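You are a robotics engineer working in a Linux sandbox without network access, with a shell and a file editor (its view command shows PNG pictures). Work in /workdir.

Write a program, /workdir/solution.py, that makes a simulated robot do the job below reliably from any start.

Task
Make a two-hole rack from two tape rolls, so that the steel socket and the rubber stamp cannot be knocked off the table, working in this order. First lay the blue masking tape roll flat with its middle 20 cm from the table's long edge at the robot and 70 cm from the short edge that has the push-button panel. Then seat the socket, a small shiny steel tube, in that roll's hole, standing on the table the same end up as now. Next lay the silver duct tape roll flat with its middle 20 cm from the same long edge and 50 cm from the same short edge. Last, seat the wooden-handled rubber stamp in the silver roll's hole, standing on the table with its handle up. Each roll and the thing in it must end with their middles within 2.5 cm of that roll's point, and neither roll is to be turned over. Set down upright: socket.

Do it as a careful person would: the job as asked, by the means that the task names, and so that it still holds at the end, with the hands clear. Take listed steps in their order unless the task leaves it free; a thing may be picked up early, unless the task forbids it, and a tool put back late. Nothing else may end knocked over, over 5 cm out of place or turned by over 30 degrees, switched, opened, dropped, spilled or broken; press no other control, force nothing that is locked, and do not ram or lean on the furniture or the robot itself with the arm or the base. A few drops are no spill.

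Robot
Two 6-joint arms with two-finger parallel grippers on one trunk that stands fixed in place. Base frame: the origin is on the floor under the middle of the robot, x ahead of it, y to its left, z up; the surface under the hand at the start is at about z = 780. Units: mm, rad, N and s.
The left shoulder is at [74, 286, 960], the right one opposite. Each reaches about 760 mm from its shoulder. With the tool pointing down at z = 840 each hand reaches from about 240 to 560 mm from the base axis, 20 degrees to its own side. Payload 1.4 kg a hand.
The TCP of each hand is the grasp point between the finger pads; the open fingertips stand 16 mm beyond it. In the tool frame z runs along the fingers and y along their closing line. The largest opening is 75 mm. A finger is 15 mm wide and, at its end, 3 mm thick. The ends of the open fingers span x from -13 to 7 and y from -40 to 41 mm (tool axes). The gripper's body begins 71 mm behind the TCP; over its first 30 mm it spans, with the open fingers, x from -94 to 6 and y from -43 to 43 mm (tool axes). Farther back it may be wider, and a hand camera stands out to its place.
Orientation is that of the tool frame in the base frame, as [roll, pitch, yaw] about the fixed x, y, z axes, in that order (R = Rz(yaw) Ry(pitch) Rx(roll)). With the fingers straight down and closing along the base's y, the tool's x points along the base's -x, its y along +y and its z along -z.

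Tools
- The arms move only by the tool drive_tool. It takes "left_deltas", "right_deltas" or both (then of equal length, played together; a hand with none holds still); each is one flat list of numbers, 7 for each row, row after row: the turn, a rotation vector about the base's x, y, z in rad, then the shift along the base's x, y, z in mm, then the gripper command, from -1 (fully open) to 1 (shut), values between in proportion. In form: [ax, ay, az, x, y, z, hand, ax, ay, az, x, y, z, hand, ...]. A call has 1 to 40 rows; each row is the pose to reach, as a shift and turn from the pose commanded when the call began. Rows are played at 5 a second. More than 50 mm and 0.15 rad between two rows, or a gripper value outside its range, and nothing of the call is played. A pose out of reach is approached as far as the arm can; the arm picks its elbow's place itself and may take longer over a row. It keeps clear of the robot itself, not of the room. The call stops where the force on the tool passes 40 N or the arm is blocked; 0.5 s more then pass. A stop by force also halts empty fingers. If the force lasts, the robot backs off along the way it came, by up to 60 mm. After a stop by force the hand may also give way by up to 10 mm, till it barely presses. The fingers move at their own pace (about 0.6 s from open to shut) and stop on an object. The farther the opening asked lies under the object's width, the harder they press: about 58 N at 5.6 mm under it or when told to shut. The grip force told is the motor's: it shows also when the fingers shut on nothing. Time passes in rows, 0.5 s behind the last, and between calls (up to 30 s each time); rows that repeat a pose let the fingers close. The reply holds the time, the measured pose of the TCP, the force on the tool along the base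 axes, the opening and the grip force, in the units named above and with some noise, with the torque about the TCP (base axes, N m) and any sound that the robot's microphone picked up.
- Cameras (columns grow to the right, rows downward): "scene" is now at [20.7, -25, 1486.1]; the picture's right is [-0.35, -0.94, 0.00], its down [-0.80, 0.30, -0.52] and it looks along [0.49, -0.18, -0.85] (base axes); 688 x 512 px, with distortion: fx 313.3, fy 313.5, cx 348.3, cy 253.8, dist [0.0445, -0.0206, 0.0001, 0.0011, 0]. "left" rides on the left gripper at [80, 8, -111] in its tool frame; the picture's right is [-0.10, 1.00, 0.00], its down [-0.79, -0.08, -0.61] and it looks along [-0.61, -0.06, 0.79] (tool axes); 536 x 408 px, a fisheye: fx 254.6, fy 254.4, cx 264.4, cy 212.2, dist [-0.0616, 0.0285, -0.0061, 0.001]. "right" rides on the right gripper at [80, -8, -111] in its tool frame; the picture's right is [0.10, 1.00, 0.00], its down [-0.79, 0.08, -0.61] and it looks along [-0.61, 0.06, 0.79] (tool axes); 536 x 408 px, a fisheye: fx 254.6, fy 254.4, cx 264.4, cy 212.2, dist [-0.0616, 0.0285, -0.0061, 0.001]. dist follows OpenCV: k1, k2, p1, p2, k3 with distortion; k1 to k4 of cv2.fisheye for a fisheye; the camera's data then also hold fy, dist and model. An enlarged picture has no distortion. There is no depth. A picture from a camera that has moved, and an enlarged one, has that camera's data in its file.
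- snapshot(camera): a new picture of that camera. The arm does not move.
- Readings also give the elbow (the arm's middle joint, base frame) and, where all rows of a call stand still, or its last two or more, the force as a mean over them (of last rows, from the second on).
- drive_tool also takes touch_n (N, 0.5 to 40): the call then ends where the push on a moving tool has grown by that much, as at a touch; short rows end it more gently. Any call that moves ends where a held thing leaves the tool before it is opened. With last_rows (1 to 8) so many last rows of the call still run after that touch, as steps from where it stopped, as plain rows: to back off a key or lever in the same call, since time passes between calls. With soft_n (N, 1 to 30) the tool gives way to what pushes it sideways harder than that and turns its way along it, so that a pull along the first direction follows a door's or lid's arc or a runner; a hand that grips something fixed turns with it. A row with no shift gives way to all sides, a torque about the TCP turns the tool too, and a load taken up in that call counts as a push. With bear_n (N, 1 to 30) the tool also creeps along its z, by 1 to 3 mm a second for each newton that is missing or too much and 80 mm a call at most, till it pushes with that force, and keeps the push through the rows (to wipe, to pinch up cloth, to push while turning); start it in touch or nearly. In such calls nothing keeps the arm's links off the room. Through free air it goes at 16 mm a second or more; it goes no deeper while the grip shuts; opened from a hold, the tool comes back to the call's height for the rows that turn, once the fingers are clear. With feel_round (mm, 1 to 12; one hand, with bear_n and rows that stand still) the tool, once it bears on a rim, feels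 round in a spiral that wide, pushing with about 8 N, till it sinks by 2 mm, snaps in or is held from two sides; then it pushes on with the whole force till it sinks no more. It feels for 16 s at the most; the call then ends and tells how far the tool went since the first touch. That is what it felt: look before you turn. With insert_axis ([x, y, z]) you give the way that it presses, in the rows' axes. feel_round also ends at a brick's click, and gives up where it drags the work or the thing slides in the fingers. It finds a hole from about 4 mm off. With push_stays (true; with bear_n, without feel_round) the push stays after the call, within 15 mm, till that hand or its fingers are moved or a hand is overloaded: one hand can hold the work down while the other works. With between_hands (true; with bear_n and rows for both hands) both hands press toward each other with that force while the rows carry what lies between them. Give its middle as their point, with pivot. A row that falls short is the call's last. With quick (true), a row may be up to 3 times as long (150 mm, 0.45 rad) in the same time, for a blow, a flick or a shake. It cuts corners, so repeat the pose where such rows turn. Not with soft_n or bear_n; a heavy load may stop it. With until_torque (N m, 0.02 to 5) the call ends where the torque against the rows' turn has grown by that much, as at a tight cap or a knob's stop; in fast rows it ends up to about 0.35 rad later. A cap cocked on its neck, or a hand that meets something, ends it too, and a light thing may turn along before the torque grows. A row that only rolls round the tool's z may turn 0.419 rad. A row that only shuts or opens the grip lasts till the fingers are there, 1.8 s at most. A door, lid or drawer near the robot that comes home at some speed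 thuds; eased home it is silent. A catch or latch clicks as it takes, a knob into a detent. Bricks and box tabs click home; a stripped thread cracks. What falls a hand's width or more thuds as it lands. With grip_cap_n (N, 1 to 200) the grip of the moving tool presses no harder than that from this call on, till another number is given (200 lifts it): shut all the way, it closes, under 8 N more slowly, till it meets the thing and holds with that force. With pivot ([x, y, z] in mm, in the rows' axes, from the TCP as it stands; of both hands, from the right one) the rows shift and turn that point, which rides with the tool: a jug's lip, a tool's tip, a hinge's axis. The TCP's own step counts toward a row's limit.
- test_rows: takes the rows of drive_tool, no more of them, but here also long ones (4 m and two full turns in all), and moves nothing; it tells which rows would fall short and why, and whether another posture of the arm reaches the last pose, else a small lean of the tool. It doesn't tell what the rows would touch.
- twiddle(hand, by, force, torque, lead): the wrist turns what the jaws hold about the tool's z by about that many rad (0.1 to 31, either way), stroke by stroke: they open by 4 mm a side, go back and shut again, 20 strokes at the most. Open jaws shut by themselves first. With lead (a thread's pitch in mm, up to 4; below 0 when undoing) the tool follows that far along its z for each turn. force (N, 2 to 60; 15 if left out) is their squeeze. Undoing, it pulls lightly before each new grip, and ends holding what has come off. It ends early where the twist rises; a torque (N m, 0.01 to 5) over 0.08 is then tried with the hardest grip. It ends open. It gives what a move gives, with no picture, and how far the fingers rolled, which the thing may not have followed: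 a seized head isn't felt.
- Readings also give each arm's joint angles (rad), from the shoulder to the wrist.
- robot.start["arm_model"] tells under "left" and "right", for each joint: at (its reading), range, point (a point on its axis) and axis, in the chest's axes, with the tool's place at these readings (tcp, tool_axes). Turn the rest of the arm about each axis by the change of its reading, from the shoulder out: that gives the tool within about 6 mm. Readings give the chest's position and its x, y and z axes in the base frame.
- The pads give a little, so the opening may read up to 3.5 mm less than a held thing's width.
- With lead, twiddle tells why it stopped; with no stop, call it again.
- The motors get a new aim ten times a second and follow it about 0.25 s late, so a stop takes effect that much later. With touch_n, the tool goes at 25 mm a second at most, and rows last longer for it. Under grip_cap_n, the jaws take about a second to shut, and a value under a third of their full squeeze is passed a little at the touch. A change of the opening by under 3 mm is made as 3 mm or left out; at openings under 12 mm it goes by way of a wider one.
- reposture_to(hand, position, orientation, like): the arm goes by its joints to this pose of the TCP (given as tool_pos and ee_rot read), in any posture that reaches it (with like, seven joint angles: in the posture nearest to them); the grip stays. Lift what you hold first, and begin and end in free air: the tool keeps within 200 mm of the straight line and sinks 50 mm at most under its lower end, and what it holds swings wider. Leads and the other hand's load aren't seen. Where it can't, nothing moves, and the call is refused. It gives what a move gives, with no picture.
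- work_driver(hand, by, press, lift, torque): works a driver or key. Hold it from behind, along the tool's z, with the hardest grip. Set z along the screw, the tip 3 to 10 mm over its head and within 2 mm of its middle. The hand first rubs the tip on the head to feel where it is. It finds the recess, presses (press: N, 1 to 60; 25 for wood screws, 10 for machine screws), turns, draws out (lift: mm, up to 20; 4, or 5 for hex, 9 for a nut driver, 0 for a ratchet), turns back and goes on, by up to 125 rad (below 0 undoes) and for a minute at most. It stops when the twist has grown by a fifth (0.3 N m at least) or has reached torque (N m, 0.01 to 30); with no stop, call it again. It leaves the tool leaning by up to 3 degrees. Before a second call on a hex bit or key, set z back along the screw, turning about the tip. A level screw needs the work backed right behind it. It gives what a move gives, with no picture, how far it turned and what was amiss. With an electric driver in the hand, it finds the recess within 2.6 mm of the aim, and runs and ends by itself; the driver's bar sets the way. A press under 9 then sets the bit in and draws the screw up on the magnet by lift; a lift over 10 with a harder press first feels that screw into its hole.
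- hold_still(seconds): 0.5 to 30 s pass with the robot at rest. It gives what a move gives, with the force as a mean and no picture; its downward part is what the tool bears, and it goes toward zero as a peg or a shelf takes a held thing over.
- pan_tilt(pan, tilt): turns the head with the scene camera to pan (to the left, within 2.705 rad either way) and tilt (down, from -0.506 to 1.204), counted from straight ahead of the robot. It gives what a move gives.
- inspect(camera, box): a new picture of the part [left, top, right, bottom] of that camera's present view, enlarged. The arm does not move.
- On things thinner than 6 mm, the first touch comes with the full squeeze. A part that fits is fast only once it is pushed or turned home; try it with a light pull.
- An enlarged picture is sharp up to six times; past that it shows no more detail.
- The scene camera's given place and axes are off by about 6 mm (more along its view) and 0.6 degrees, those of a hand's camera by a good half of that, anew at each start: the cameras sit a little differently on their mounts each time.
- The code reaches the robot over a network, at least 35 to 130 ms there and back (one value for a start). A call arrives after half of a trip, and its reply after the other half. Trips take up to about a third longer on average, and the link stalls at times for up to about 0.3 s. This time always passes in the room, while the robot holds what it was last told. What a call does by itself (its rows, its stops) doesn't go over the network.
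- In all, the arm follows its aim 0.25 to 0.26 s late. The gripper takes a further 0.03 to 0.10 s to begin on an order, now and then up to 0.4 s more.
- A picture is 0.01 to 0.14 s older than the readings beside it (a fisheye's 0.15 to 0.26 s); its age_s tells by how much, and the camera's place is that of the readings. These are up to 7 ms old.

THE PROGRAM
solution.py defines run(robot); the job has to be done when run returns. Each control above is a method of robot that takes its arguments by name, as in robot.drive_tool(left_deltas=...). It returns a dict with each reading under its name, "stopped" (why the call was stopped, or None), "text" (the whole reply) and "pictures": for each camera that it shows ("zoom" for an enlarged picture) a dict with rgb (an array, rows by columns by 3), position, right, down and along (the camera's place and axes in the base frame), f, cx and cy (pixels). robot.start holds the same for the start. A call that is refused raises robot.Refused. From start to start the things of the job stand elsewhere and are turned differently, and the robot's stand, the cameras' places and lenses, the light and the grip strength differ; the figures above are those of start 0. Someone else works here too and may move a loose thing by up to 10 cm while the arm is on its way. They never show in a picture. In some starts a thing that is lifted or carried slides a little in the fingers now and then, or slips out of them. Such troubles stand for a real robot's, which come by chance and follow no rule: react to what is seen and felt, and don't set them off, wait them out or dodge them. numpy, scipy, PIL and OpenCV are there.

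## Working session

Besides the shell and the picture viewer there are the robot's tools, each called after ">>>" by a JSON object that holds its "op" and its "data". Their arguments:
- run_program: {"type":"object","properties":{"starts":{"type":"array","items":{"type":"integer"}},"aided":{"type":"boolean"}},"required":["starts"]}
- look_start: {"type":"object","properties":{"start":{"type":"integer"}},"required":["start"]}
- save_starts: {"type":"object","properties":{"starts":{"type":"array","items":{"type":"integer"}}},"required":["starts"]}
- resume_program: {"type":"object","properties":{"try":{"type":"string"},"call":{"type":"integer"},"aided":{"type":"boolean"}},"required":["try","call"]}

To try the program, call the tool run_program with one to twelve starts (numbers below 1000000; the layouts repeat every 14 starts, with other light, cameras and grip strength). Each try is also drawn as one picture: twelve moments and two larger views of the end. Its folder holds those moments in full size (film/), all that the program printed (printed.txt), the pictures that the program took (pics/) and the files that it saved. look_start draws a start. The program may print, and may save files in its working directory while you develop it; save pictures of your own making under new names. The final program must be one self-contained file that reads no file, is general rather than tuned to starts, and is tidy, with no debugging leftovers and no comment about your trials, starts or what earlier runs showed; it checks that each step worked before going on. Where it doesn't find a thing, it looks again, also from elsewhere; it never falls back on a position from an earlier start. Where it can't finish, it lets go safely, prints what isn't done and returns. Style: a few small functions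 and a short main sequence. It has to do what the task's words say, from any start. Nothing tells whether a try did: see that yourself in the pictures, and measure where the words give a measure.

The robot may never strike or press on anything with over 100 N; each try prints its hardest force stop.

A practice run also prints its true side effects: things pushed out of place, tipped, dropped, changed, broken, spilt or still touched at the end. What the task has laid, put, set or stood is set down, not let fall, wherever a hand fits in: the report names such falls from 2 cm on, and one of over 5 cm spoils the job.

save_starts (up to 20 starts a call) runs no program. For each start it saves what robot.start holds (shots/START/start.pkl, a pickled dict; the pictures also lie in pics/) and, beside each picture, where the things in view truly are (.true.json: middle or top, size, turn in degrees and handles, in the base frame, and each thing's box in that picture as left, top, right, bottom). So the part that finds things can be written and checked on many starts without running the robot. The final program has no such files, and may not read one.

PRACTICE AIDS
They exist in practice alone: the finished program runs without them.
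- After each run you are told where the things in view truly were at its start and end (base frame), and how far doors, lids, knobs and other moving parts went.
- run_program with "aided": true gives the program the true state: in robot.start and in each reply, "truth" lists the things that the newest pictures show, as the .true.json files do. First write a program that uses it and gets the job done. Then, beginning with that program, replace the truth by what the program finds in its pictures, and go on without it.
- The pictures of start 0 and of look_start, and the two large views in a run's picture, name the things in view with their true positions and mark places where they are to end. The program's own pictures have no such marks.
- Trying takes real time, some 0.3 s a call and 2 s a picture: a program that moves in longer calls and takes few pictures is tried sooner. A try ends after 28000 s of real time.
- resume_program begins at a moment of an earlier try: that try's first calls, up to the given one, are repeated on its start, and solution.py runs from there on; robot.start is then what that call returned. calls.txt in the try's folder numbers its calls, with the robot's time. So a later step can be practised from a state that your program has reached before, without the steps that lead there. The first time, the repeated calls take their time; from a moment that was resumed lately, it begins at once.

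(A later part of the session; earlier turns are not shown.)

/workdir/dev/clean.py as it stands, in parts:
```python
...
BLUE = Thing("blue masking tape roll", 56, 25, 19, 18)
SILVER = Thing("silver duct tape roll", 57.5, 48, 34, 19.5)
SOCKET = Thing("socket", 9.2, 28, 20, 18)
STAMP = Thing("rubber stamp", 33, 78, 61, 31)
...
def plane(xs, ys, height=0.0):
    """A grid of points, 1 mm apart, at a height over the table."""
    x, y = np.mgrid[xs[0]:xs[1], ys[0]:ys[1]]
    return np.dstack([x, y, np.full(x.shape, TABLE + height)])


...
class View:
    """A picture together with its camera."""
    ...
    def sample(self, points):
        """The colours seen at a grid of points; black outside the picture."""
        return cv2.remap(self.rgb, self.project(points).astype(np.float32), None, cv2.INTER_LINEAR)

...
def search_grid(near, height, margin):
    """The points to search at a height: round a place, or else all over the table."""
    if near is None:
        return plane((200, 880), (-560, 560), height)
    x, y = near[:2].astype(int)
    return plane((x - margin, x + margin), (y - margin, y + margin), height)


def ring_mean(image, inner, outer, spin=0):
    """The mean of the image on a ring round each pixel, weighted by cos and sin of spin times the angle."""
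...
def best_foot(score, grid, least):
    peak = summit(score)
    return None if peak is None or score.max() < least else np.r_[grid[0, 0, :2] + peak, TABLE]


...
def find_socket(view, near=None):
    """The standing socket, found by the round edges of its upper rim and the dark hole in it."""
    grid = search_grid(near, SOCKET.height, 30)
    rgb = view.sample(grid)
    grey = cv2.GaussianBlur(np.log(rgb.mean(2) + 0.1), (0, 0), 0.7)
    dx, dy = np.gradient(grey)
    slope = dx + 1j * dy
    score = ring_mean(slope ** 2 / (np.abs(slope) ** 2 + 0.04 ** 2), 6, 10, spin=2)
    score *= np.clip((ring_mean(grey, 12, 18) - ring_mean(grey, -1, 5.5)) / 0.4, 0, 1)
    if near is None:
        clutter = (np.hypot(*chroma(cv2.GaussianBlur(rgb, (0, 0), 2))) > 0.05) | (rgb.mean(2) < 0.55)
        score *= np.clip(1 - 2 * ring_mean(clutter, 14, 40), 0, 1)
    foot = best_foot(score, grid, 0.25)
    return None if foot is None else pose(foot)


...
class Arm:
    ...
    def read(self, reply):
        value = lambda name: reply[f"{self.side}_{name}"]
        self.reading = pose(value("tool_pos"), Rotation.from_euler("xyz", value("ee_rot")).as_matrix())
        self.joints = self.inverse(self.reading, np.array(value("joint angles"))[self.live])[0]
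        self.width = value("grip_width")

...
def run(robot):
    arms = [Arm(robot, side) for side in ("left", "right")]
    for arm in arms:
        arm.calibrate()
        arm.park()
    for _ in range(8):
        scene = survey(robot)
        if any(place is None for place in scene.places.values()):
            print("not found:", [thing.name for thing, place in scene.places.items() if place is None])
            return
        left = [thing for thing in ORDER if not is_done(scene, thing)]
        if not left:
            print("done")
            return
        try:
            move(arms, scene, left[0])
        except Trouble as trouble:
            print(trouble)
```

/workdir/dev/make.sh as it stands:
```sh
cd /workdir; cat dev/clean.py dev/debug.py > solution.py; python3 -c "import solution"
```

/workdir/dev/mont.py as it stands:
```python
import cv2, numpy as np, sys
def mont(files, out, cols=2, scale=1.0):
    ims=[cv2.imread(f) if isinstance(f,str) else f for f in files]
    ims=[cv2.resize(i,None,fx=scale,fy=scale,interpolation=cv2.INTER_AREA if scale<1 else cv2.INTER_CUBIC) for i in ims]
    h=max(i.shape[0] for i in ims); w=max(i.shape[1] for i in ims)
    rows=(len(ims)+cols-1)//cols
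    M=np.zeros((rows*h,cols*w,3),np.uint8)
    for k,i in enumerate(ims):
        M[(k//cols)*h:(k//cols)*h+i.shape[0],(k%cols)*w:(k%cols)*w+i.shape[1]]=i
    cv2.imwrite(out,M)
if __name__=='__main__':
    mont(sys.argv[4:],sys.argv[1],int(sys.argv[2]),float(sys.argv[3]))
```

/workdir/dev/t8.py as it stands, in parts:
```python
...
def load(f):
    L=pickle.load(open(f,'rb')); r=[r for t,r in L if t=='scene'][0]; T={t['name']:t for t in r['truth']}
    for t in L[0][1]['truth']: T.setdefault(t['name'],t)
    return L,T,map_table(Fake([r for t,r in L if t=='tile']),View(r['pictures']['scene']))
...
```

```bash
cd /workdir; head -120 runs/007_start0/notes.txt | cut -c1-210
```

```text
[1 t=1]   grip 75 74.9 0.1 [267.5  59.9 984.9] tilt 0.6 head -0
[2 t=5]   follow left 1 [329.9 282.3 999.9] tilt 5.4 head -4 off [-0.1  2.3 -0.1] [0.3 0.3 0.2] F [5.9, -1.6, 3.7] w 74.9
[4 t=7]   follow left 1 [389.4 280.  998.8] tilt 6.1 head -4 off [-0.6  0.  -1.2] [ 0.  -0.4 -0.2] F [-4.2, -1.0, -1.6] w 74.9
[5 t=7] tips [0.6 1.5 2.3]
[6 t=12]   follow left 2 [ 150.2  588.9 1021. ] tilt 11.8 head 73 off [ 0.2 -1.1  1. ] [ 0.2 -0.4 -0.1] F [2.0, 1.8, 1.6] w 74.9
[7 t=13]   grip 75 74.9 0.0 [ 333.8 -205.7  984.5] tilt 0.8 head 0
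[8 t=14]   follow right 1 [ 330.1 -281.6  998.6] tilt 5.4 head 4 off [ 0.1 -1.6 -1.4] [-0.2  0.3 -0. ] F [3.9, 0.8, 1.2] w 74.9
[10 t=16]   follow right 1 [ 388.9 -279.8 1000.1] tilt 5.8 head 4 off [-1.1  0.2  0.1] [-0.2 -0.1  0.5] F [-3.4, 0.9, -2.9] w 74.9
[11 t=16] tips [ 2.   1.2 -5.2]
[12 t=21]   follow right 2 [ 150.3 -589.6 1019.1] tilt 11.5 head -73 off [ 0.3  0.4 -0.9] [ 0.  -0.2 -0.4] F [1.3, -2.1, 1.3] w 74.9
[20 t=23] SURVEY k01 8.7s points [array([ 463.3, -165. ]), array([463.7,  35. ])] eye [  31.7    7.8 1488.9]
[20 t=23]     blue masking tape roll [ 338.9 -324.2  780. ] tilt 0.0 head -0 true [338.0, -340.0, 792.0] tilt 0 yaw -30.0 z [780.0, 805.0]
[20 t=23]     silver duct tape roll [349.  163.5 780. ] tilt 0.0 head -0 true [346.0, 151.0, 804.0] tilt 0 yaw 148.0 z [780.0, 828.0]
[20 t=23]     socket [ 294.7 -196.1  780. ] tilt 0.0 head -0 true [293.0, -210.0, 794.0] tilt 0 yaw -99.0 z [780.0, 808.0]
[20 t=23]     rubber stamp [ 681.2 -114.1  780. ] tilt 0.0 head 92 true [681.0, -128.0, 819.0] tilt 0 yaw -90.0 z [780.0, 858.0]
[20 t=23] PLAN blue masking tape roll right [ 334.8 -371.   799. ] tilt 25.0 head -5 -> [ 478.2 -209.6  799. ] tilt 25.0 head 19 5.3s
[21 t=38]   grip 48 48.0 0.0 [ 150.1 -589.9 1019.1] tilt 11.5 head -73
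[22 t=43]   follow right 2 [ 313.7 -367.6  890.4] tilt 25.0 head -5 off [1.6 1.4 4.1] [ 0.2 -0.   0. ] F [-0.9, -0.2, 1.2] w 48.0
[23 t=43] look k02 right [ 315.3 -355.4  895.5] tilt 29.3 head -10 error [ 1.6 12.2  5.1] [ 2.7 -4.5 -5. ] w 48.0 2.0s
[23 t=43]   find blue masking tape roll [ 338.4 -324.3  780. ] tilt 0.0 head -0 near [ 338.9 -324.2  780. ] true [338.0, -340.0, 792.0] tilt 0 yaw -30.0 z [780.0, 805.0] 0.0s
[24 t=47]   follow right 1 [ 325.  -370.5  832.8] tilt 24.9 head -5 off [ 0.1 -0.1 -2.6] [ 0.1  0.1 -0.3] F [1.2, -0.2, 0.2] w 48.0
[25 t=48]   follow right 1 [ 324.8 -370.7  835.3] tilt 25.2 head -5 off [-0.1 -0.3 -0.1] [-0.1 -0.2  0.2] F [-0.4, -0.5, -2.4] w 48.0
[26 t=48] look k03 right [ 325.8 -369.7  834.8] tilt 25.2 head -5 error [ 2.6 13.2  4.6] [ 2.2 -4.5 -5.2] w 48.0 1.7s
[26 t=48]   find blue masking tape roll [ 338.4 -324.4  780. ] tilt 0.0 head -0 near [ 338.9 -324.2  780. ] true [338.0, -340.0, 792.0] tilt 0 yaw -30.0 z [780.0, 805.0] 0.0s
[27 t=51]   follow right 1 [ 332.  -370.4  800.7] tilt 25.2 head -5 off [-2.3  0.8  1.7] [ 0.1 -0.2  0.3] F [-0.1, -0.8, 1.9] w 48.0
[28 t=52]   follow right 1 [ 333.3 -370.9  797.7] tilt 24.5 head -5 off [-1.   0.3 -1.3] [-0.2  0.6 -0.2] F [-3.6, 0.1, 1.1] w 48.0
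[29 t=54]   grip 0 18.3 58.2 [ 333.8 -370.8  797.8] tilt 24.7 head -5
[29 t=54] TAKEN blue masking tape roll [ 7.1 46.6 16.2] [-41.9  -0.2 -90.8]
[30 t=55]   follow right 1 [ 332.4 -370.6  831.1] tilt 24.2 head -5 off [-1.4  0.2 -1.7] [-0.2  0.6  0. ] F [-0.8, -0.7, -2.9] w 18.3
[31 t=56]   follow right 1 [ 333.6 -370.6  832. ] tilt 24.6 head -5 off [-0.2  0.2 -0.8] [ 0.3  0.2 -0.1] F [-0.6, 0.5, -3.4] w 18.3
[32 t=59]   follow right 9 [ 477.4 -211.8  833.1] tilt 24.9 head 19 off [-0.3 -2.5  0.3] [ 0.  -0.2  0.1] F [-3.3, -0.5, -0.8] w 18.3
[33 t=59] look k04 right [ 472.4 -208.   833. ] tilt 23.9 head 18 error [-2.4 17.   4.5] [ 3.7 -2.8 -5.5] w 18.3 2.9s
[34 t=63]   follow right 1 [ 478.  -209.4  807.9] tilt 24.5 head 18 off [ 0.2 -0.1  0.1] [ 0.1  0.3 -0.1] F [1.7, -0.8, 1.6] w 18.3
[35 t=63] look k05 right [ 478.3 -209.4  808.3] tilt 24.7 head 19 error [-2.1 17.   4.9] [ 3.9 -2.8 -5.4] w 18.3 2.3s
[36 t=66]   follow right 1 [ 478.3 -208.8  806.4] tilt 24.9 head 19 off [ 0.5  0.5 -1.4] [-0.1 -0.2  0.2] F [3.1, -1.6, -1.9] w 18.3
[37 t=68]   follow right 1 [ 478.4 -211.1  804.2] tilt 24.8 head 18 off [ 0.6 -1.8  2.8] [-0.1 -0.1 -0.2] F [0.0, 0.6, 1.5] w 18.3
[38 t=69]   follow right 1 [ 476.2 -208.8  798.3] tilt 24.6 head 19 off [-1.6  0.5 -0.9] [-0.   0.1  0. ] F [-1.0, -0.9, 2.8] w 18.3
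[39 t=70]   follow right 1 [ 476.7 -211.   798.4] tilt 24.6 head 18 off [-1.1 -1.7  5.1] [-0.   0.1 -0.2] F [-4.8, -1.5, 3.9] w 18.3
[40 t=71]   follow right 1 [ 476.8 -208.6  797.9] tilt 24.7 head 19 off [-1.   0.7  4.5] [-0.   0.   0.2] F [-2.8, -3.5, 6.8] w 18.3
[40 t=71] LOWERED 0.07233565747719695
[41 t=72]   grip 36.3 36.3 0.1 [ 481.6 -207.1  796.7] tilt 25.7 head 19
[42 t=74]   follow right 3 [ 434.6 -221.3  976.7] tilt 25.6 head 18 off [ 1.2  1.4 -8.7] [ 0.3  0.1 -0.2] F [-0.1, 0.7, -1.9] w 36.7
[43 t=80]   follow right 2 [ 147.7 -589.3 1020.6] tilt 11.6 head -73 off [-2.3  0.7  0.6] [-0.2 -0.1 -0.3] F [-1.0, 4.0, -3.7] w 36.7
[51 t=81] SURVEY k06 8.2s points [array([ 463.3, -165. ]), array([463.7,  35. ])] eye [  31.7    7.8 1488.9]
[51 t=81]     blue masking tape roll [ 465.8 -164.5  780. ] tilt 0.0 head -0 true [465.0, -179.0, 792.0] tilt 0 yaw -8.0 z [780.0, 805.0]
[51 t=81]     silver duct tape roll [349.  163.6 780. ] tilt 0.0 head -0 true [346.0, 151.0, 804.0] tilt 0 yaw 148.0 z [780.0, 828.0]
[51 t=81]     socket [ 294.7 -196.1  780. ] tilt 0.0 head -0 true [293.0, -210.0, 794.0] tilt 0 yaw -99.0 z [780.0, 808.0]
[51 t=81]     rubber stamp [ 681.2 -114.1  780. ] tilt 0.0 head 92 true [681.0, -128.0, 819.0] tilt 0 yaw -90.0 z [780.0, 858.0]
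[51 t=81] PLAN socket right [ 294.7 -196.1  800. ] tilt 25.0 head 24 -> [ 465.8 -164.5  800. ] tilt 25.0 head 18 1.7s
[52 t=93]   grip 48 48.4 0.0 [ 147.5 -588.9 1021. ] tilt 11.5 head -73
[53 t=101]   follow right 2 [ 275.4 -205.1  890. ] tilt 24.8 head 24 off [1.6 0.3 2.7] [-0.1  0.2  0.6] F [0.8, -0.9, 1.2] w 48.4
[54 t=101] look k07 right [ 272.6 -185.3  895.2] tilt 28.8 head 20 error [-2.8 19.8  5.2] [ 5. -2. -5.] w 48.4 2.1s
[54 t=101]   find socket [ 294.1 -195.8  780. ] tilt 0.0 head -0 near [ 294.7 -196.1  780. ] true [293.0, -210.0, 794.0] tilt 0 yaw -99.0 z [780.0, 808.0] 0.0s
[55 t=105]   follow right 1 [ 284.3 -201.3  834.9] tilt 24.9 head 24 off [-1.1 -1.6 -1.5] [-0.   0.1 -0. ] F [0.9, 1.9, 2.0] w 48.4
[56 t=106]   follow right 1 [ 284.5 -199.9  834.9] tilt 24.8 head 24 off [-0.9 -0.2 -1.5] [-0.1  0.2  0.2] F [-0.3, -1.1, -0.6] w 48.4
[57 t=106] look k08 right [ 285.5 -199.6  833.8] tilt 24.9 head 24 error [-1.8 20.1  4.1] [ 4.6 -2.4 -5.3] w 48.4 2.0s
[57 t=106]   find socket [ 293.9 -196.1  780. ] tilt 0.0 head -0 near [ 294.7 -196.1  780. ] true [293.0, -210.0, 794.0] tilt 0 yaw -99.0 z [780.0, 808.0] 0.0s
[58 t=110]   follow right 1 [ 295.1 -195.5  801.6] tilt 25.4 head 24 off [1.2 0.7 1.6] [ 0.3 -0.3 -0.2] F [1.8, 2.3, 1.1] w 48.4
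[59 t=111]   follow right 1 [ 294.5 -196.7  800.1] tilt 25.0 head 24 off [ 0.6 -0.5  0.1] [-0.  -0.  -0.3] F [-1.2, 0.7, 2.2] w 48.4
[60 t=112]   grip 0 16.0 58.0 [ 293.6 -197.2  798.5] tilt 24.9 head 24
[60 t=112] TAKEN socket [ 7.1  0.8 17.1] [-42.   -0.1 -90.7]
[61 t=114]   follow right 1 [ 294.4 -196.8  848.4] tilt 25.0 head 24 off [ 0.8  0.4 -0.1] [ 0.  -0.2  0.1] F [-1.2, -0.4, -5.3] w 16.0
[62 t=116]   follow right 7 [ 466.9 -165.5  850.4] tilt 25.0 head 18 off [ 1.5 -0.   1.9] [ 0.1 -0.1  0. ] F [-7.9, -1.9, -1.4] w 16.0
[63 t=116] look k09 right [ 464.5 -165.2  850.5] tilt 25.1 head 19 error [-4.2 20.4  4.2] [ 4.3 -2.6 -4.9] w 16.0 2.8s
[64 t=120]   follow right 1 [ 465.6 -166.   834.1] tilt 24.7 head 18 off [ 0.2 -0.6  0.5] [-0.1  0.1 -0. ] F [0.4, 0.3, 1.5] w 16.0
[65 t=120] look k10 right [ 466.4 -166.2  834.4] tilt 24.9 head 18 error [-3.4 20.2  4.5] [ 4.3 -2.8 -5. ] w 16.0 2.4s
[66 t=123]   follow right 1 [ 463.9 -165.9  807.9] tilt 24.7 head 18 off [-1.5 -0.5 -0.6] [-0.1  0.1 -0.2] F [0.9, -0.5, -0.1] w 16.0
[67 t=124]   follow right 1 [ 463.4 -165.3  801.3] tilt 24.3 head 19 off [-2.   0.1 -1.6] [0.2 0.6 0.2] F [-0.9, 0.2, 1.8] w 16.0
[68 t=126]   follow right 1 [ 467.8 -164.5  798.6] tilt 25.4 head 18 off [2.4 0.9 2.3] [-0.  -0.6 -0.1] F [0.5, -0.1, 3.1] w 16.0
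[69 t=126]   follow right 1 [ 467.8 -164.5  798.4] tilt 25.5 head 18 off [2.4 0.9 4.8] [ 0.2 -0.6 -0.1] F [0.2, 0.3, 5.4] w 16.0
[70 t=128]   follow right 1 [ 468.  -164.6  798.3] tilt 25.6 head 18 off [2.6 0.8 4.9] [ 0.2 -0.7 -0.1] F [1.9, 1.1, 7.0] w 16.0
[70 t=128] LOWERED -0.18347119178883986
[71 t=129]   grip 34.0 33.9 0.1 [ 467.7 -165.1  796.5] tilt 25.4 head 18
[72 t=132]   follow right 3 [ 415.9 -180.9  973.9] tilt 24.8 head 18 off [ -4.1  -0.2 -11.5] [-0.2  0.6  0. ] F [-0.4, 0.4, -1.7] w 33.9
[73 t=137]   follow right 2 [ 150.1 -589.8 1021. ] tilt 11.0 head -73 off [0.1 0.2 1. ] [ 0.5 -0.2 -0.1] F [-0.8, 4.6, -3.1] w 33.9
[81 t=139] SURVEY k11 7.2s points [array([ 463.2, -165. ]), array([463.7,  35. ])] eye [  31.7    7.8 1488.7]
[81 t=139]     blue masking tape roll [ 465.7 -164.4  780. ] tilt 0.0 head -0 true [465.0, -179.0, 792.0] tilt 0 yaw -8.0 z [780.0, 805.0]
[81 t=139]     silver duct tape roll [348.8 163.5 780. ] tilt 0.0 head -0 true [346.0, 151.0, 804.0] tilt 0 yaw 148.0 z [780.0, 828.0]
[81 t=139]     socket [ 445.  -154.6  780. ] tilt 0.0 head -0 true [470.0, -179.0, 794.0] tilt 0 yaw -103.0 z [780.0, 808.0]
[81 t=139]     rubber stamp [ 681.  -114.1  780. ] tilt 0.0 head 92 true [681.0, -128.0, 819.0] tilt 0 yaw -90.0 z [780.0, 858.0]
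[81 t=139] PLAN socket left [ 445.  -154.6  800. ] tilt 35.0 head -35 -> [ 465.7 -164.4  800. ] tilt 35.0 head -49 1.4s
[82 t=149]   grip 48 48.0 0.0 [ 149.4  587.2 1020.3] tilt 11.3 head 73
[84 t=162]   follow left 2 [ 419.7 -135.4  883.3] tilt 34.9 head -35 off [-0.   1.2  0.7] [ 0.1  0.1 -0. ] F [-2.2, 1.8, 0.4] w 48.0
[85 t=162] look k12 left [ 422.5 -124.4  884.7] tilt 36.1 head -37 error [ 2.8 11.   1.4] [ 3.5 -3.7 -1.4] w 48.0 1.8s
[85 t=162]   find socket [ 471.6 -166.7  780. ] tilt 0.0 head -0 near [ 445.  -154.6  780. ] true [470.0, -179.0, 794.0] tilt 0 yaw -103.0 z [780.0, 808.0] 0.0s
[86 t=165]   grip 66.0 65.9 0.0 [ 422.7 -124.   883.5] tilt 36.1 head -37
[87 t=168]   follow left 3 [ 364.2  -92.7 1061.9] tilt 36.2 head -37 off [ 1.3 -2.9  0.6] [-0.4  0.1 -0.4] F [1.9, -2.8, 0.8] w 65.9
[88 t=176]   follow left 2 [ 150.   591.8 1020. ] tilt 11.5 head 73 off [0.  1.8 0. ] [0.1 0.1 0. ] F [-0.5, -6.0, -4.5] w 65.9
[88 t=176] PRINT the socket is no longer where it was
[96 t=177] SURVEY k13 5.7s points [array([ 463.3, -165. ]), array([463.7,  35. ])] eye [  31.7    7.8 1488.8]
[96 t=177]     blue masking tape roll [ 465.8 -164.4  780. ] tilt 0.0 head -0 true [465.0, -179.0, 792.0] tilt 0 yaw -8.0 z [780.0, 805.0]
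[96 t=177]     silver duct tape roll [348.9 163.5 780. ] tilt 0.0 head -0 true [346.0, 151.0, 804.0] tilt 0 yaw 148.0 z [780.0, 828.0]
[96 t=177]     socket [ 445.  -154.6  780. ] tilt 0.0 head -0 true [470.0, -179.0, 794.0] tilt 0 yaw -103.0 z [780.0, 808.0]
[96 t=177]     rubber stamp [ 681.1 -114.1  780. ] tilt 0.0 head 92 true [681.0, -128.0, 819.0] tilt 0 yaw -90.0 z [780.0, 858.0]
[96 t=177] PLAN socket left [ 445.  -154.6  800. ] tilt 35.0 head -35 -> [ 465.8 -164.4  800. ] tilt 35.0 head -49 1.3s
[97 t=186]   grip 48 48.0 0.1 [ 149.5  592.3 1020.4] tilt 11.5 head 73
[99 t=199]   follow left 2 [ 419.7 -136.   883.1] tilt 34.9 head -35 off [-0.   0.6  0.5] [ 0.4 -0.1  0.2] F [-2.2, 0.1, 1.8] w 48.0
[100 t=199] look k14 left [ 422.3 -125.2  884.6] tilt 36.1 head -37 error [ 2.6 10.8  1.5] [ 3.6 -3.7 -1.4] w 48.0 2.3s
[100 t=199]   find socket [ 471.3 -166.1  780. ] tilt 0.0 head -0 near [ 445.  -154.6  780. ] true [470.0, -179.0, 794.0] tilt 0 yaw -103.0 z [780.0, 808.0] 0.0s
[101 t=202]   grip 66.0 65.9 0.0 [ 422.  -125.2  884.2] tilt 36.0 head -37
[102 t=205]   follow left 3 [ 363.4  -91.6 1062.1] tilt 36.0 head -37 off [1.5 0.1 0.1] [-0.4  0.2 -0.3] F [-0.5, 1.5, -2.2] w 65.9
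[103 t=214]   follow left 2 [ 150.6  589.7 1020.1] tilt 11.8 head 73 off [ 0.6 -0.3  0.1] [ 0.4 -0.   0. ] F [0.2, -1.3, -0.4] w 65.9
[103 t=214] PRINT the socket is no longer where it was
[111 t=215] SURVEY k15 4.9s points [array([ 463.3, -165. ]), array([463.7,  35. ])] eye [  31.7    7.8 1488.9]
[111 t=215]     blue masking tape roll [ 465.8 -164.5  780. ] tilt 0.0 head -0 true [465.0, -179.0, 792.0] tilt 0 yaw -8.0 z [780.0, 805.0]
[111 t=215]     silver duct tape roll [349.  163.5 780. ] tilt 0.0 head -0 true [346.0, 151.0, 804.0] tilt 0 yaw 148.0 z [780.0, 828.0]
[111 t=215]     socket [ 445.  -154.6  780. ] tilt 0.0 head -0 true [470.0, -179.0, 794.0] tilt 0 yaw -103.0 z [780.0, 808.0]
[111 t=215]     rubber stamp [ 681.2 -114.1  780. ] tilt 0.0 head 92 true [681.0, -128.0, 819.0] tilt 0 yaw -90.0 z [780.0, 858.0]
[111 t=215] PLAN socket left [ 445.  -154.6  800. ] tilt 35.0 head -35 -> [ 465.8 -164.5  800. ] tilt 35.0 head -49 1.3s
[112 t=223]   grip 48 48.0 0.0 [ 150.1  590.  1020.2] tilt 11.8 head 73
[114 t=236]   follow left 2 [ 418.1 -135.7  882.4] tilt 34.7 head -35 off [-1.7  1.  -0.2] [0.2 0.2 0. ] F [-4.0, 3.5, 0.4] w 48.0
[115 t=236] look k16 left [ 420.8 -125.   884. ] tilt 35.9 head -37 error [ 2.7 10.7  1.6] [ 3.6 -3.7 -1.4] w 48.0 1.8s
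[115 t=236]   find socket [ 471.3 -166.7  780. ] tilt 0.0 head -0 near [ 445.  -154.6  780. ] true [470.0, -179.0, 794.0] tilt 0 yaw -103.0 z [780.0, 808.0] 0.0s
[116 t=239]   grip 66.0 65.9 0.1 [ 420.8 -124.7  882.8] tilt 35.8 head -37
[117 t=242]   follow left 3 [ 361.7  -93.9 1061.2] tilt 35.9 head -37 off [ 0.4 -2.9  0.3] [-0.3  0.  -0. ] F [6.6, -7.2, 3.2] w 65.9
[118 t=250]   follow left 2 [ 149.1  589.7 1021.4] tilt 11.2 head 73 off [-0.9 -0.3  1.4] [-0.2  0.3 -0.1] F [-1.8, -6.2, -4.1] w 65.9
[118 t=250] PRINT the socket is no longer where it was
[126 t=251] SURVEY k17 5.7s points [array([ 463.3, -165. ]), array([463.7,  35. ])] eye [  31.7    7.8 1488.8]
[126 t=251]     blue masking tape roll [ 465.7 -164.4  780. ] tilt 0.0 head -0 true [465.0, -179.0, 792.0] tilt 0 yaw -8.0 z [780.0, 805.0]
[126 t=251]     silver duct tape roll [348.9 163.5 780. ] tilt 0.0 head -0 true [346.0, 151.0, 804.0] tilt 0 yaw 148.0 z [780.0, 828.0]
```

View /workdir/runs/007_start0/film.png

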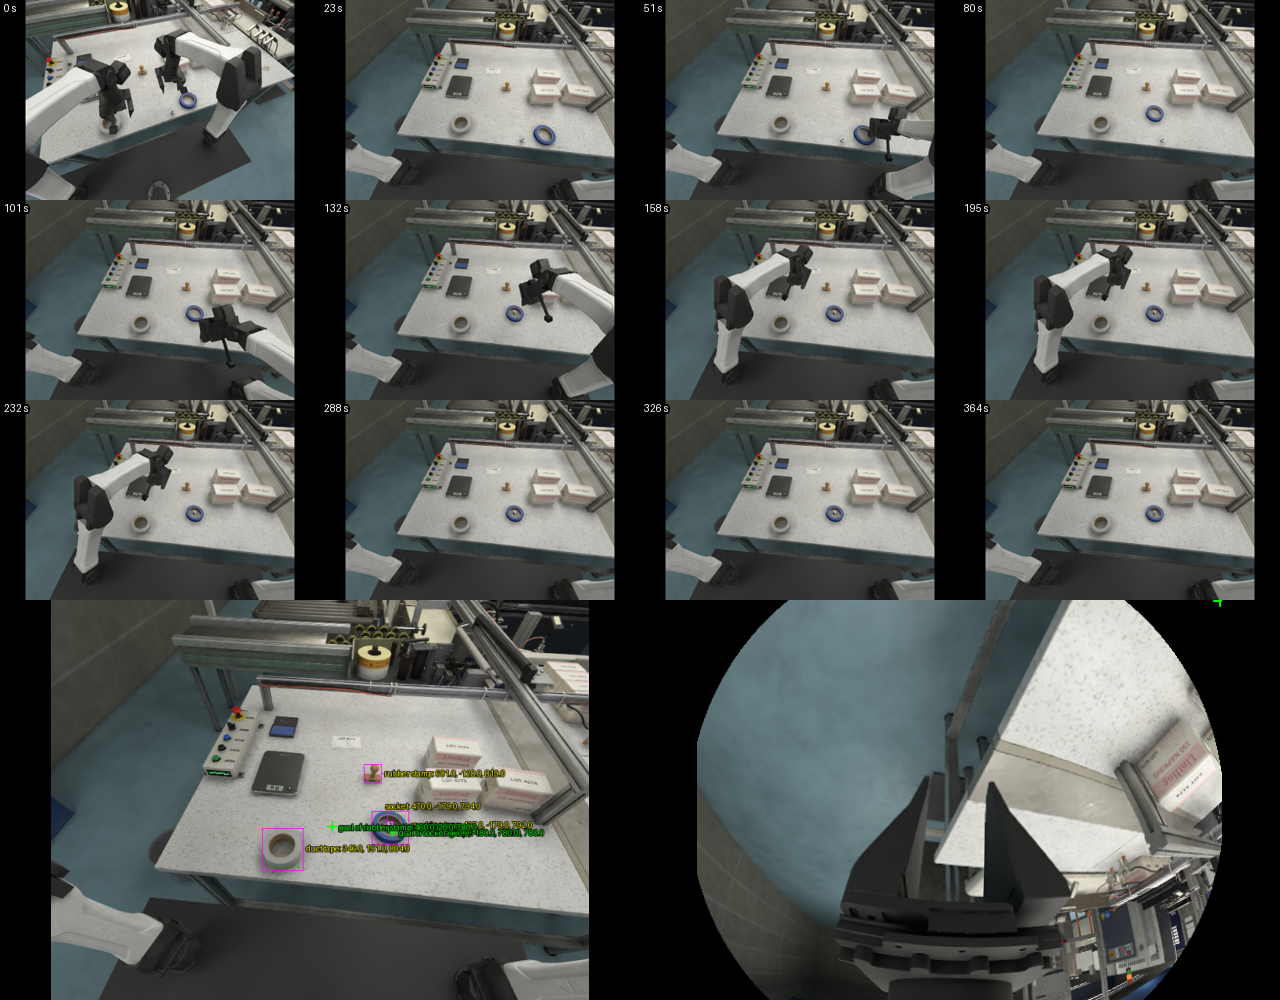

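```bash
cd /workdir; cat > dev/kk.py <<'EOF'
import sys,time,pickle,glob; sys.path.insert(0,'/workdir/dev')
import clean
from clean import *
from mont import mont
np.set_printoptions(precision=1,suppress=True,linewidth=220)
NAMES={BLUE:'masking tape',SILVER:'duct tape',SOCKET:'socket',STAMP:'rubber stamp'}
def K(run,k=None):
    f=run if k is None else glob.glob(f'/workdir/runs/{run}*/k{k:02d}_*.pkl')[0]
    d=pickle.load(open(f,'rb')); v=View.__new__(View); v.__dict__.update(d['view']); v.rgb=v.rgb.astype(np.float32)/150; d['view']=v; return d
def bgr(rgb,k=1):
    im=np.ascontiguousarray(np.clip(rgb[...,::-1]*170,0,255).astype(np.uint8))
    return cv2.resize(im,None,fx=k,fy=k,interpolation=cv2.INTER_CUBIC) if k!=1 else im
def heat(a,lo,hi,k=1):
    return cv2.resize(cv2.applyColorMap(np.clip((a-lo)*255/(hi-lo),0,255).astype(np.uint8),cv2.COLORMAP_JET),None,fx=k,fy=k)
EOF
cat > dev/t15.py <<'EOF'
from kk import *
ims=[]
for k in (11,12):
    d=K('007_start0',k); v=d['view']; rgb=v.sample(plane((400,530),(-230,-100),28))
    grey = cv2.GaussianBlur(np.log(rgb.mean(2) + 0.1), (0, 0), 0.7); dx, dy = np.gradient(grey); slope = dx + 1j * dy
    rim = ring_mean(slope ** 2 / (np.abs(slope) ** 2 + 0.04 ** 2), 6, 10, spin=2); dark=ring_mean(grey, 12, 18) - ring_mean(grey, -1, 5.5)
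    ims+=[bgr(rgb,4),heat(rim,0,.8,4),heat(dark,0,.8,4)]
ims+=[bgr(K('007_start0',k)['view'].rgb) for k in (4,9,10)]
mont(ims,'dev/m1.png',3,1)
EOF
PYTHONPATH=dev python3 dev/t15.py; du -sh runs/007_start0; df -h . | tail -1
```

```text
68M	runs/007_start0
/dev/vda        252G  2.2G   80G   3% /Traceback (most recent call last):
  File "/workdir/dev/t15.py", line 1, in <module>
    from kk import *
  File "/workdir/dev/kk.py", line 2, in <module>
    import clean
  File "/workdir/dev/clean.py", line 9, in <module>
    import cv2
ModuleNotFoundError: No module named 'cv2'
```

View /workdir/dev/m1.png

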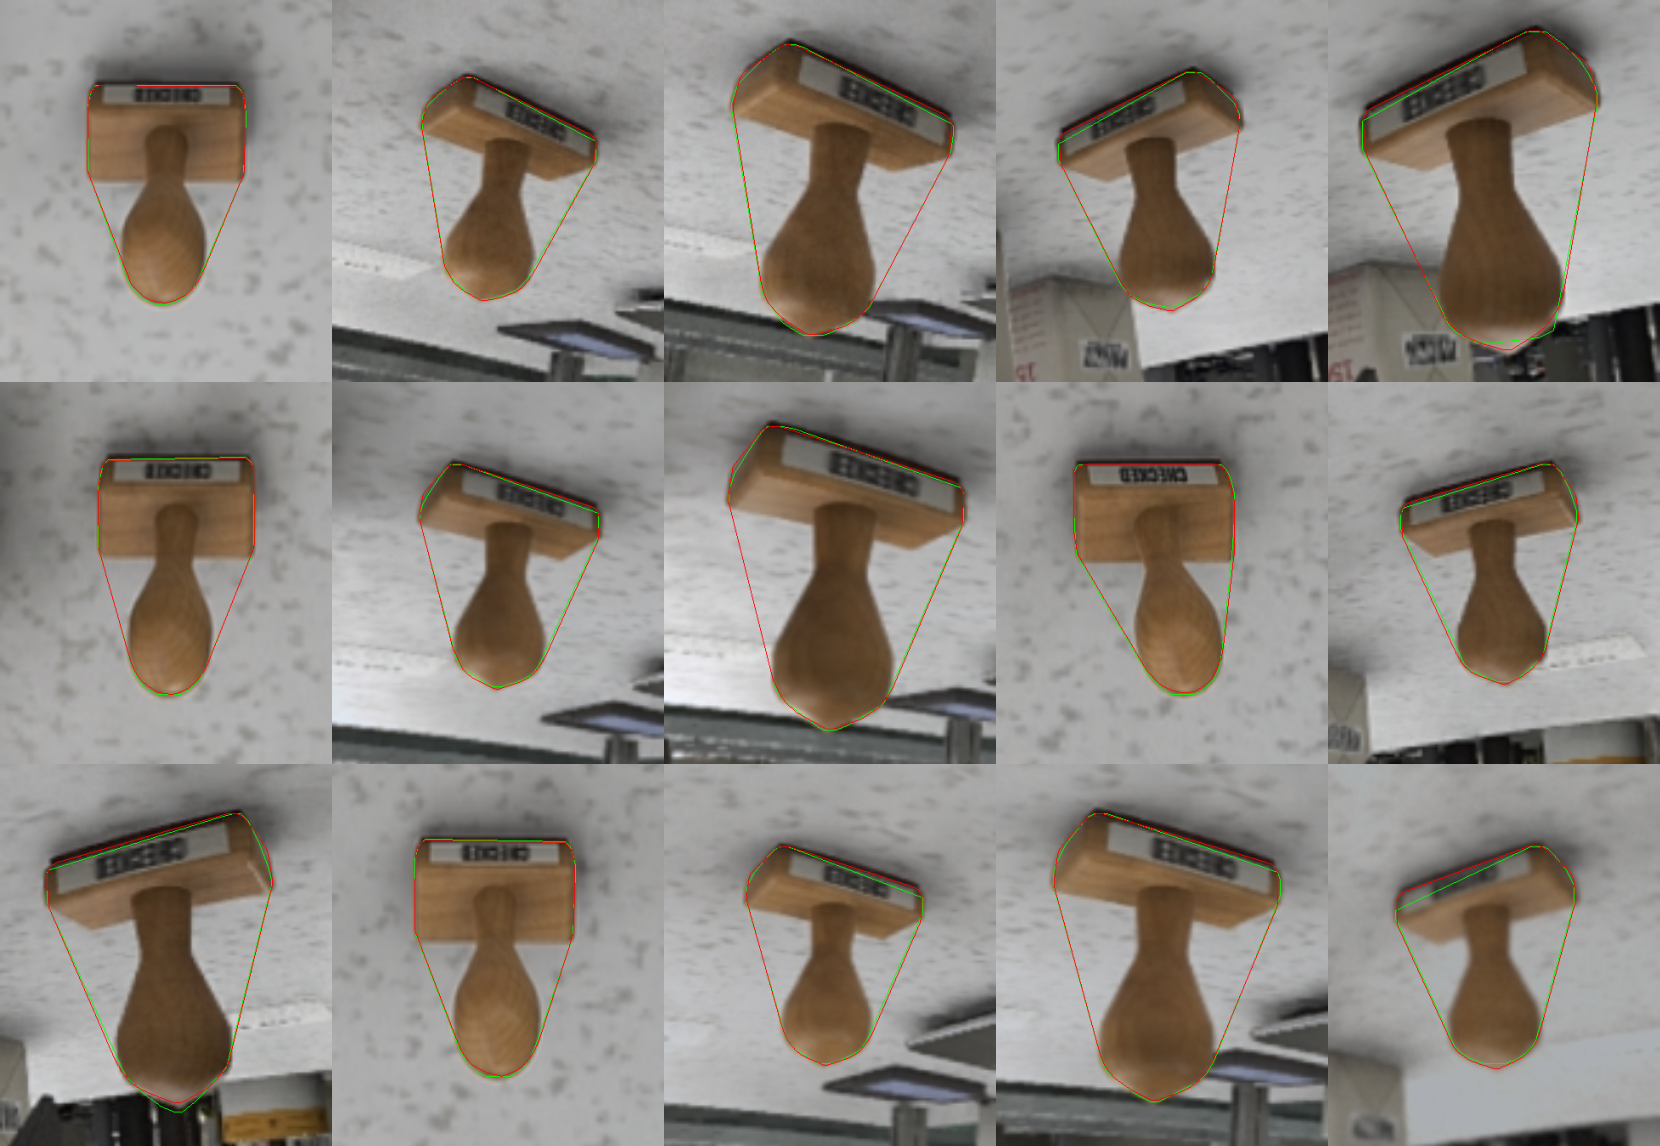

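```bash
cd /workdir; python3 dev/t15.py
```

```text
(no output)
```

View /workdir/dev/m1.png

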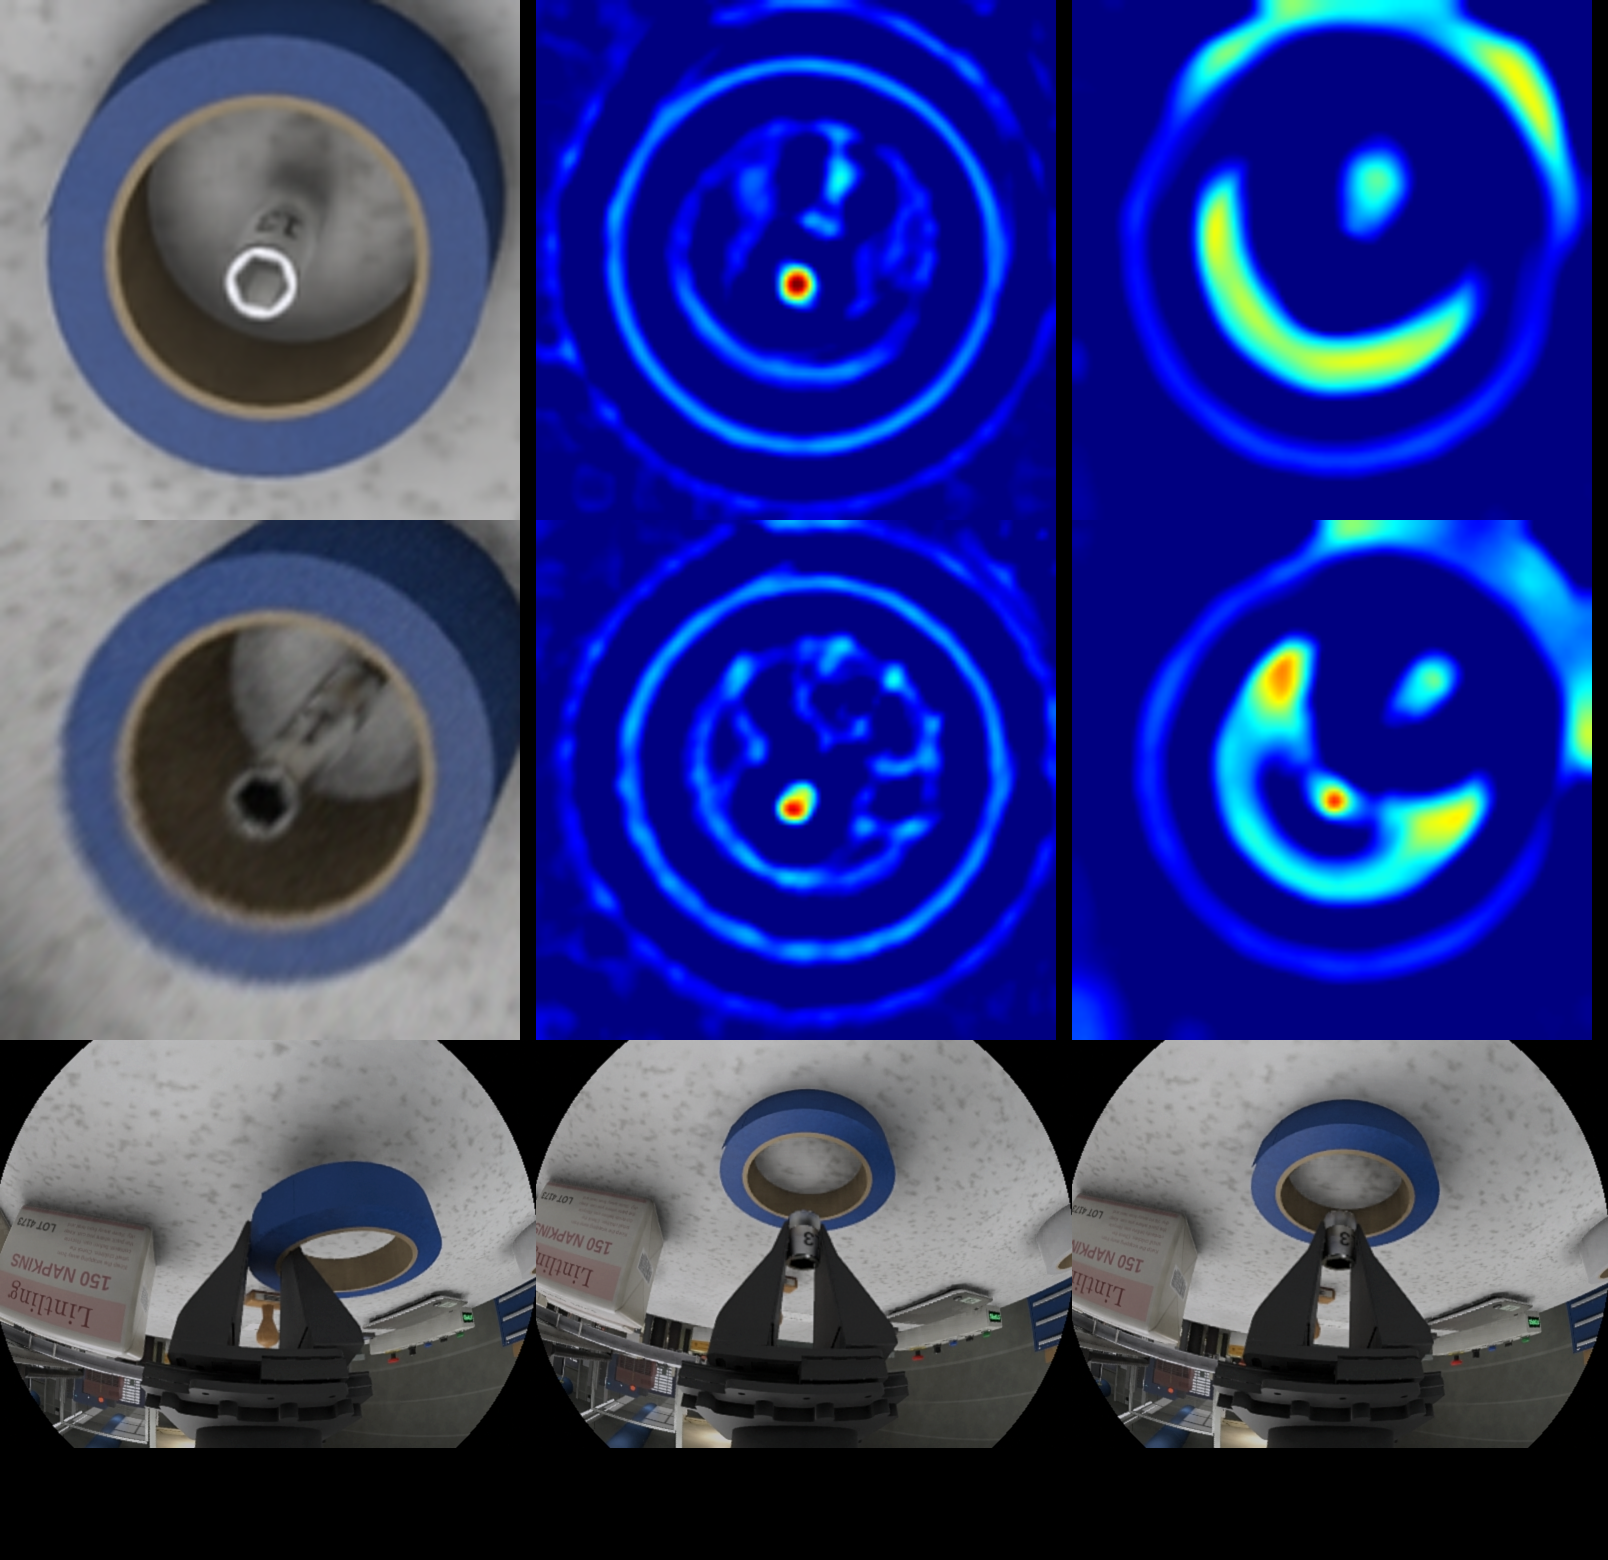

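```bash
cd /workdir; python3 - <<'EOF'
s=open('dev/clean.py').read()
s=s.replace('''    score *= np.clip((ring_mean(grey, 12, 18) - ring_mean(grey, -1, 5.5)) / 0.4, 0, 1)
    if near is None:
''','''    if near is None:
        score *= np.clip((ring_mean(grey, 12, 18) - ring_mean(grey, -1, 5.5)) / 0.4, 0, 1)
''').replace("best_foot(score, grid, 0.25)","best_foot(score, grid, 0.38)").replace("for _ in range(8):\n        scene","for _ in range(7):\n        scene")
open('dev/clean.py','w').write(s)
EOF
sh dev/make.sh; ls -la --time-style=full-iso runs/007_start0/k*.pkl | awk '{print $7,$9}' | head -14; head -5 runs/007_start0/calls.txt | cut -c1-200
```

```text
05:50:07.622918906 runs/007_start0/k01_survey.pkl
05:50:40.358143181 runs/007_start0/k02_look.pkl
05:50:50.534910313 runs/007_start0/k03_look.pkl
05:51:12.457407137 runs/007_start0/k04_look.pkl
05:51:22.895171357 runs/007_start0/k05_look.pkl
05:52:12.899078510 runs/007_start0/k06_survey.pkl
05:52:39.802611379 runs/007_start0/k07_look.pkl
05:52:50.257650787 runs/007_start0/k08_look.pkl
05:53:12.917496459 runs/007_start0/k09_look.pkl
05:53:25.174918906 runs/007_start0/k10_look.pkl
05:54:21.454918906 runs/007_start0/k11_survey.pkl
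05:54:57.605079233 runs/007_start0/k12_look.pkl
05:55:43.184561296 runs/007_start0/k13_survey.pkl
05:56:18.560499897 runs/007_start0/k14_look.pkl
1 1.0 s drive_tool
2 4.9 s drive_tool
3 5.0 s inspect
4 6.6 s drive_tool
5 6.8 s inspect
```

>>> {"op": "run_program", "data": {"starts": [1,2,3,5], "aided": true}}

```text
start 1: the program ran to its end; ended at 30 s after 20 calls; force stops 0; side effects: none; picture: runs/008_start1/film.png
truly, at the start (base frame, mm): masking tape middle [459.0, -308.0, 792.0], turned 114.0 degrees; white table front strip top [435.0, -300.0, 780.0], turned -90.0 degrees; socket middle [365.0, -52.0, 794.0], turned 9.0 degrees; duct tape middle [535.0, 117.0, 804.0], turned -92.0 degrees; rubber stamp middle [679.0, -192.0, 819.0], turned -90.0 degrees
truly, at the end (base frame, mm): masking tape middle [459.0, -308.0, 792.0], turned 114.0 degrees; white table front strip top [435.0, -300.0, 780.0], turned -90.0 degrees; socket middle [365.0, -52.0, 794.0], turned 9.0 degrees; duct tape middle [535.0, 117.0, 804.0], turned -92.0 degrees; rubber stamp middle [679.0, -192.0, 819.0], turned -90.0 degrees
truly, parts that move: kitchen scale tare button slides from 0 (shut) to 2 (open) mm: -0 at the start, -0 to -0 on the way, -0 at the end; belt start button slides from 0 (shut) to 4 (open) mm: -0 at the start, -0 to -0 on the way, -0 at the end
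not found: ['socket']

start 2: the program ran to its end; ended at 271 s after 164 calls; force stops 0; side effects: none; picture: runs/008_start2/film.png
truly, at the start (base frame, mm): masking tape middle [361.0, -100.0, 792.0], turned 110.0 degrees; white table front strip top [385.0, -300.0, 780.0], turned -90.0 degrees; socket middle [326.0, 15.0, 794.0], turned -157.0 degrees; duct tape middle [353.0, 147.0, 804.0], turned 64.0 degrees; rubber stamp middle [612.0, -8.0, 819.0], turned -90.0 degrees; white box middle [610.0, -204.0, 837.0], turned -86.0 degrees; kitchen scale middle [670.0, 280.0, 789.0], turned -90.0 degrees
truly, at the end (base frame, mm): masking tape middle [470.0, -132.0, 792.0], turned 95.0 degrees; white table front strip top [385.0, -300.0, 780.0], turned -90.0 degrees; socket middle [473.0, -133.0, 794.0], turned 176.0 degrees; duct tape middle [467.0, 69.0, 804.0], turned 57.0 degrees; rubber stamp middle [472.0, 70.0, 819.0], turned -76.0 degrees; kitchen scale tare button middle [584.0, 225.0, 799.0], slid to -0.0 (shut 0.0, open 2.0); kitchen scale middle [670.0, 280.0, 789.0], turned -90.0 degrees; white box middle [610.0, -204.0, 837.0], turned -86.0 degrees
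truly, parts that move: belt start button slides from 0 (shut) to 4 (open) mm: -0 at the start, -0 to -0 on the way, -0 at the end; kitchen scale tare button slides from 0 (shut) to 2 (open) mm: -0 at the start, -0 to -0 on the way, -0 at the end; belt stop button slides from 0 (shut) to 4 (open) mm: -0 at the start, -0 to -0 on the way, -0 at the end
the left arm does not reach far enough
Traceback (most recent call last):
  File "solution.py", line 749, in run
    try: _run(_Robot(robot))
         ~~~~^^^^^^^^^^^^^^^
  File "solution.py", line 681, in run
    left = [thing for thing in ORDER if not is_done(scene, thing)]
                                            ~~~~~~~^^^^^^^^^^^^^^
  File "solution.py", line 656, in is_done
    return norm(scene.places[thing][:3, 3] - goal_of(scene, thing)) < 12
                                             ~~~~~~~^^^^^^^^^^^^^^
  File "solution.py", line 652, in goal_of
    return scene.places[SEATS[thing]][:3, 3] if thing in SEATS else scene.points[thing]
                                                                    ~~~~~~~~~~~~^^^^^^^
TypeError: 'NoneType' object is not subscriptable

start 3: the program ran to its end; ended at 138 s after 88 calls; force stops 1, the hardest at 40 N; side effects: none; picture: runs/008_start3/film.png
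truly, at the start (base frame, mm): masking tape middle [435.0, -252.0, 792.0], turned 76.0 degrees; white table front strip top [435.0, -300.0, 780.0], turned -90.0 degrees; socket middle [415.0, 59.0, 794.0], turned 28.0 degrees; duct tape middle [435.0, 231.0, 804.0], turned -73.0 degrees; rubber stamp middle [701.0, -88.0, 819.0], turned -90.0 degrees; white box middle [680.0, -450.0, 837.0], turned -97.0 degrees
truly, at the end (base frame, mm): masking tape middle [516.0, -129.0, 792.0], turned 81.0 degrees; white table front strip top [435.0, -300.0, 780.0], turned -90.0 degrees; socket middle [517.0, -128.0, 794.0], turned 4.0 degrees; duct tape middle [435.0, 231.0, 804.0], turned -73.0 degrees; rubber stamp middle [701.0, -88.0, 819.0], turned -90.0 degrees; white box middle [660.0, -230.0, 837.0], turned -86.0 degrees; white box middle [830.0, -280.0, 837.0], turned -93.0 degrees; white box middle [680.0, -450.0, 837.0], turned -97.0 degrees; kitchen scale tare button middle [634.0, 225.0, 799.0], slid to -0.0 (shut 0.0, open 2.0); index card middle [940.0, 30.0, 781.0], turned -87.0 degrees
truly, parts that move: kitchen scale tare button slides from 0 (shut) to 2 (open) mm: -0 at the start, -0 to -0 on the way, -0 at the end; belt start button slides from 0 (shut) to 4 (open) mm: -0 at the start, -0 to -0 on the way, -0 at the end
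the right arm was stopped: stopped in row 1 (right hand): the force on the tool passed its limit at 40 N (the readings are from after the stop); the commanded pose is now the measured one
not found: ['socket']

start 5: the program ran to its end; ended at 454 s after 253 calls; force stops 0; side effects: none; picture: runs/008_start5/film.png
truly, at the start (base frame, mm): masking tape middle [507.0, -202.0, 792.0], turned 17.0 degrees; white table front strip top [485.0, -350.0, 780.0], turned -90.0 degrees; socket middle [488.0, -62.0, 794.0], turned -61.0 degrees; duct tape middle [461.0, 192.0, 804.0], turned 130.0 degrees; rubber stamp middle [697.0, -33.0, 819.0], turned -90.0 degrees
truly, at the end (base frame, mm): masking tape middle [568.0, -179.0, 792.0], turned 14.0 degrees; white table front strip top [485.0, -350.0, 780.0], turned -90.0 degrees; socket middle [568.0, -179.0, 794.0], turned -76.0 degrees; duct tape middle [570.0, 16.0, 804.0], turned 67.0 degrees; rubber stamp middle [574.0, 18.0, 819.0], turned -80.0 degrees
truly, parts that move: kitchen scale tare button slides from 0 (shut) to 2 (open) mm: -0 at the start, -0 to -0 on the way, -0 at the end; belt start button slides from 0 (shut) to 4 (open) mm: -0 at the start, -0 to -0 on the way, -0 at the end
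```

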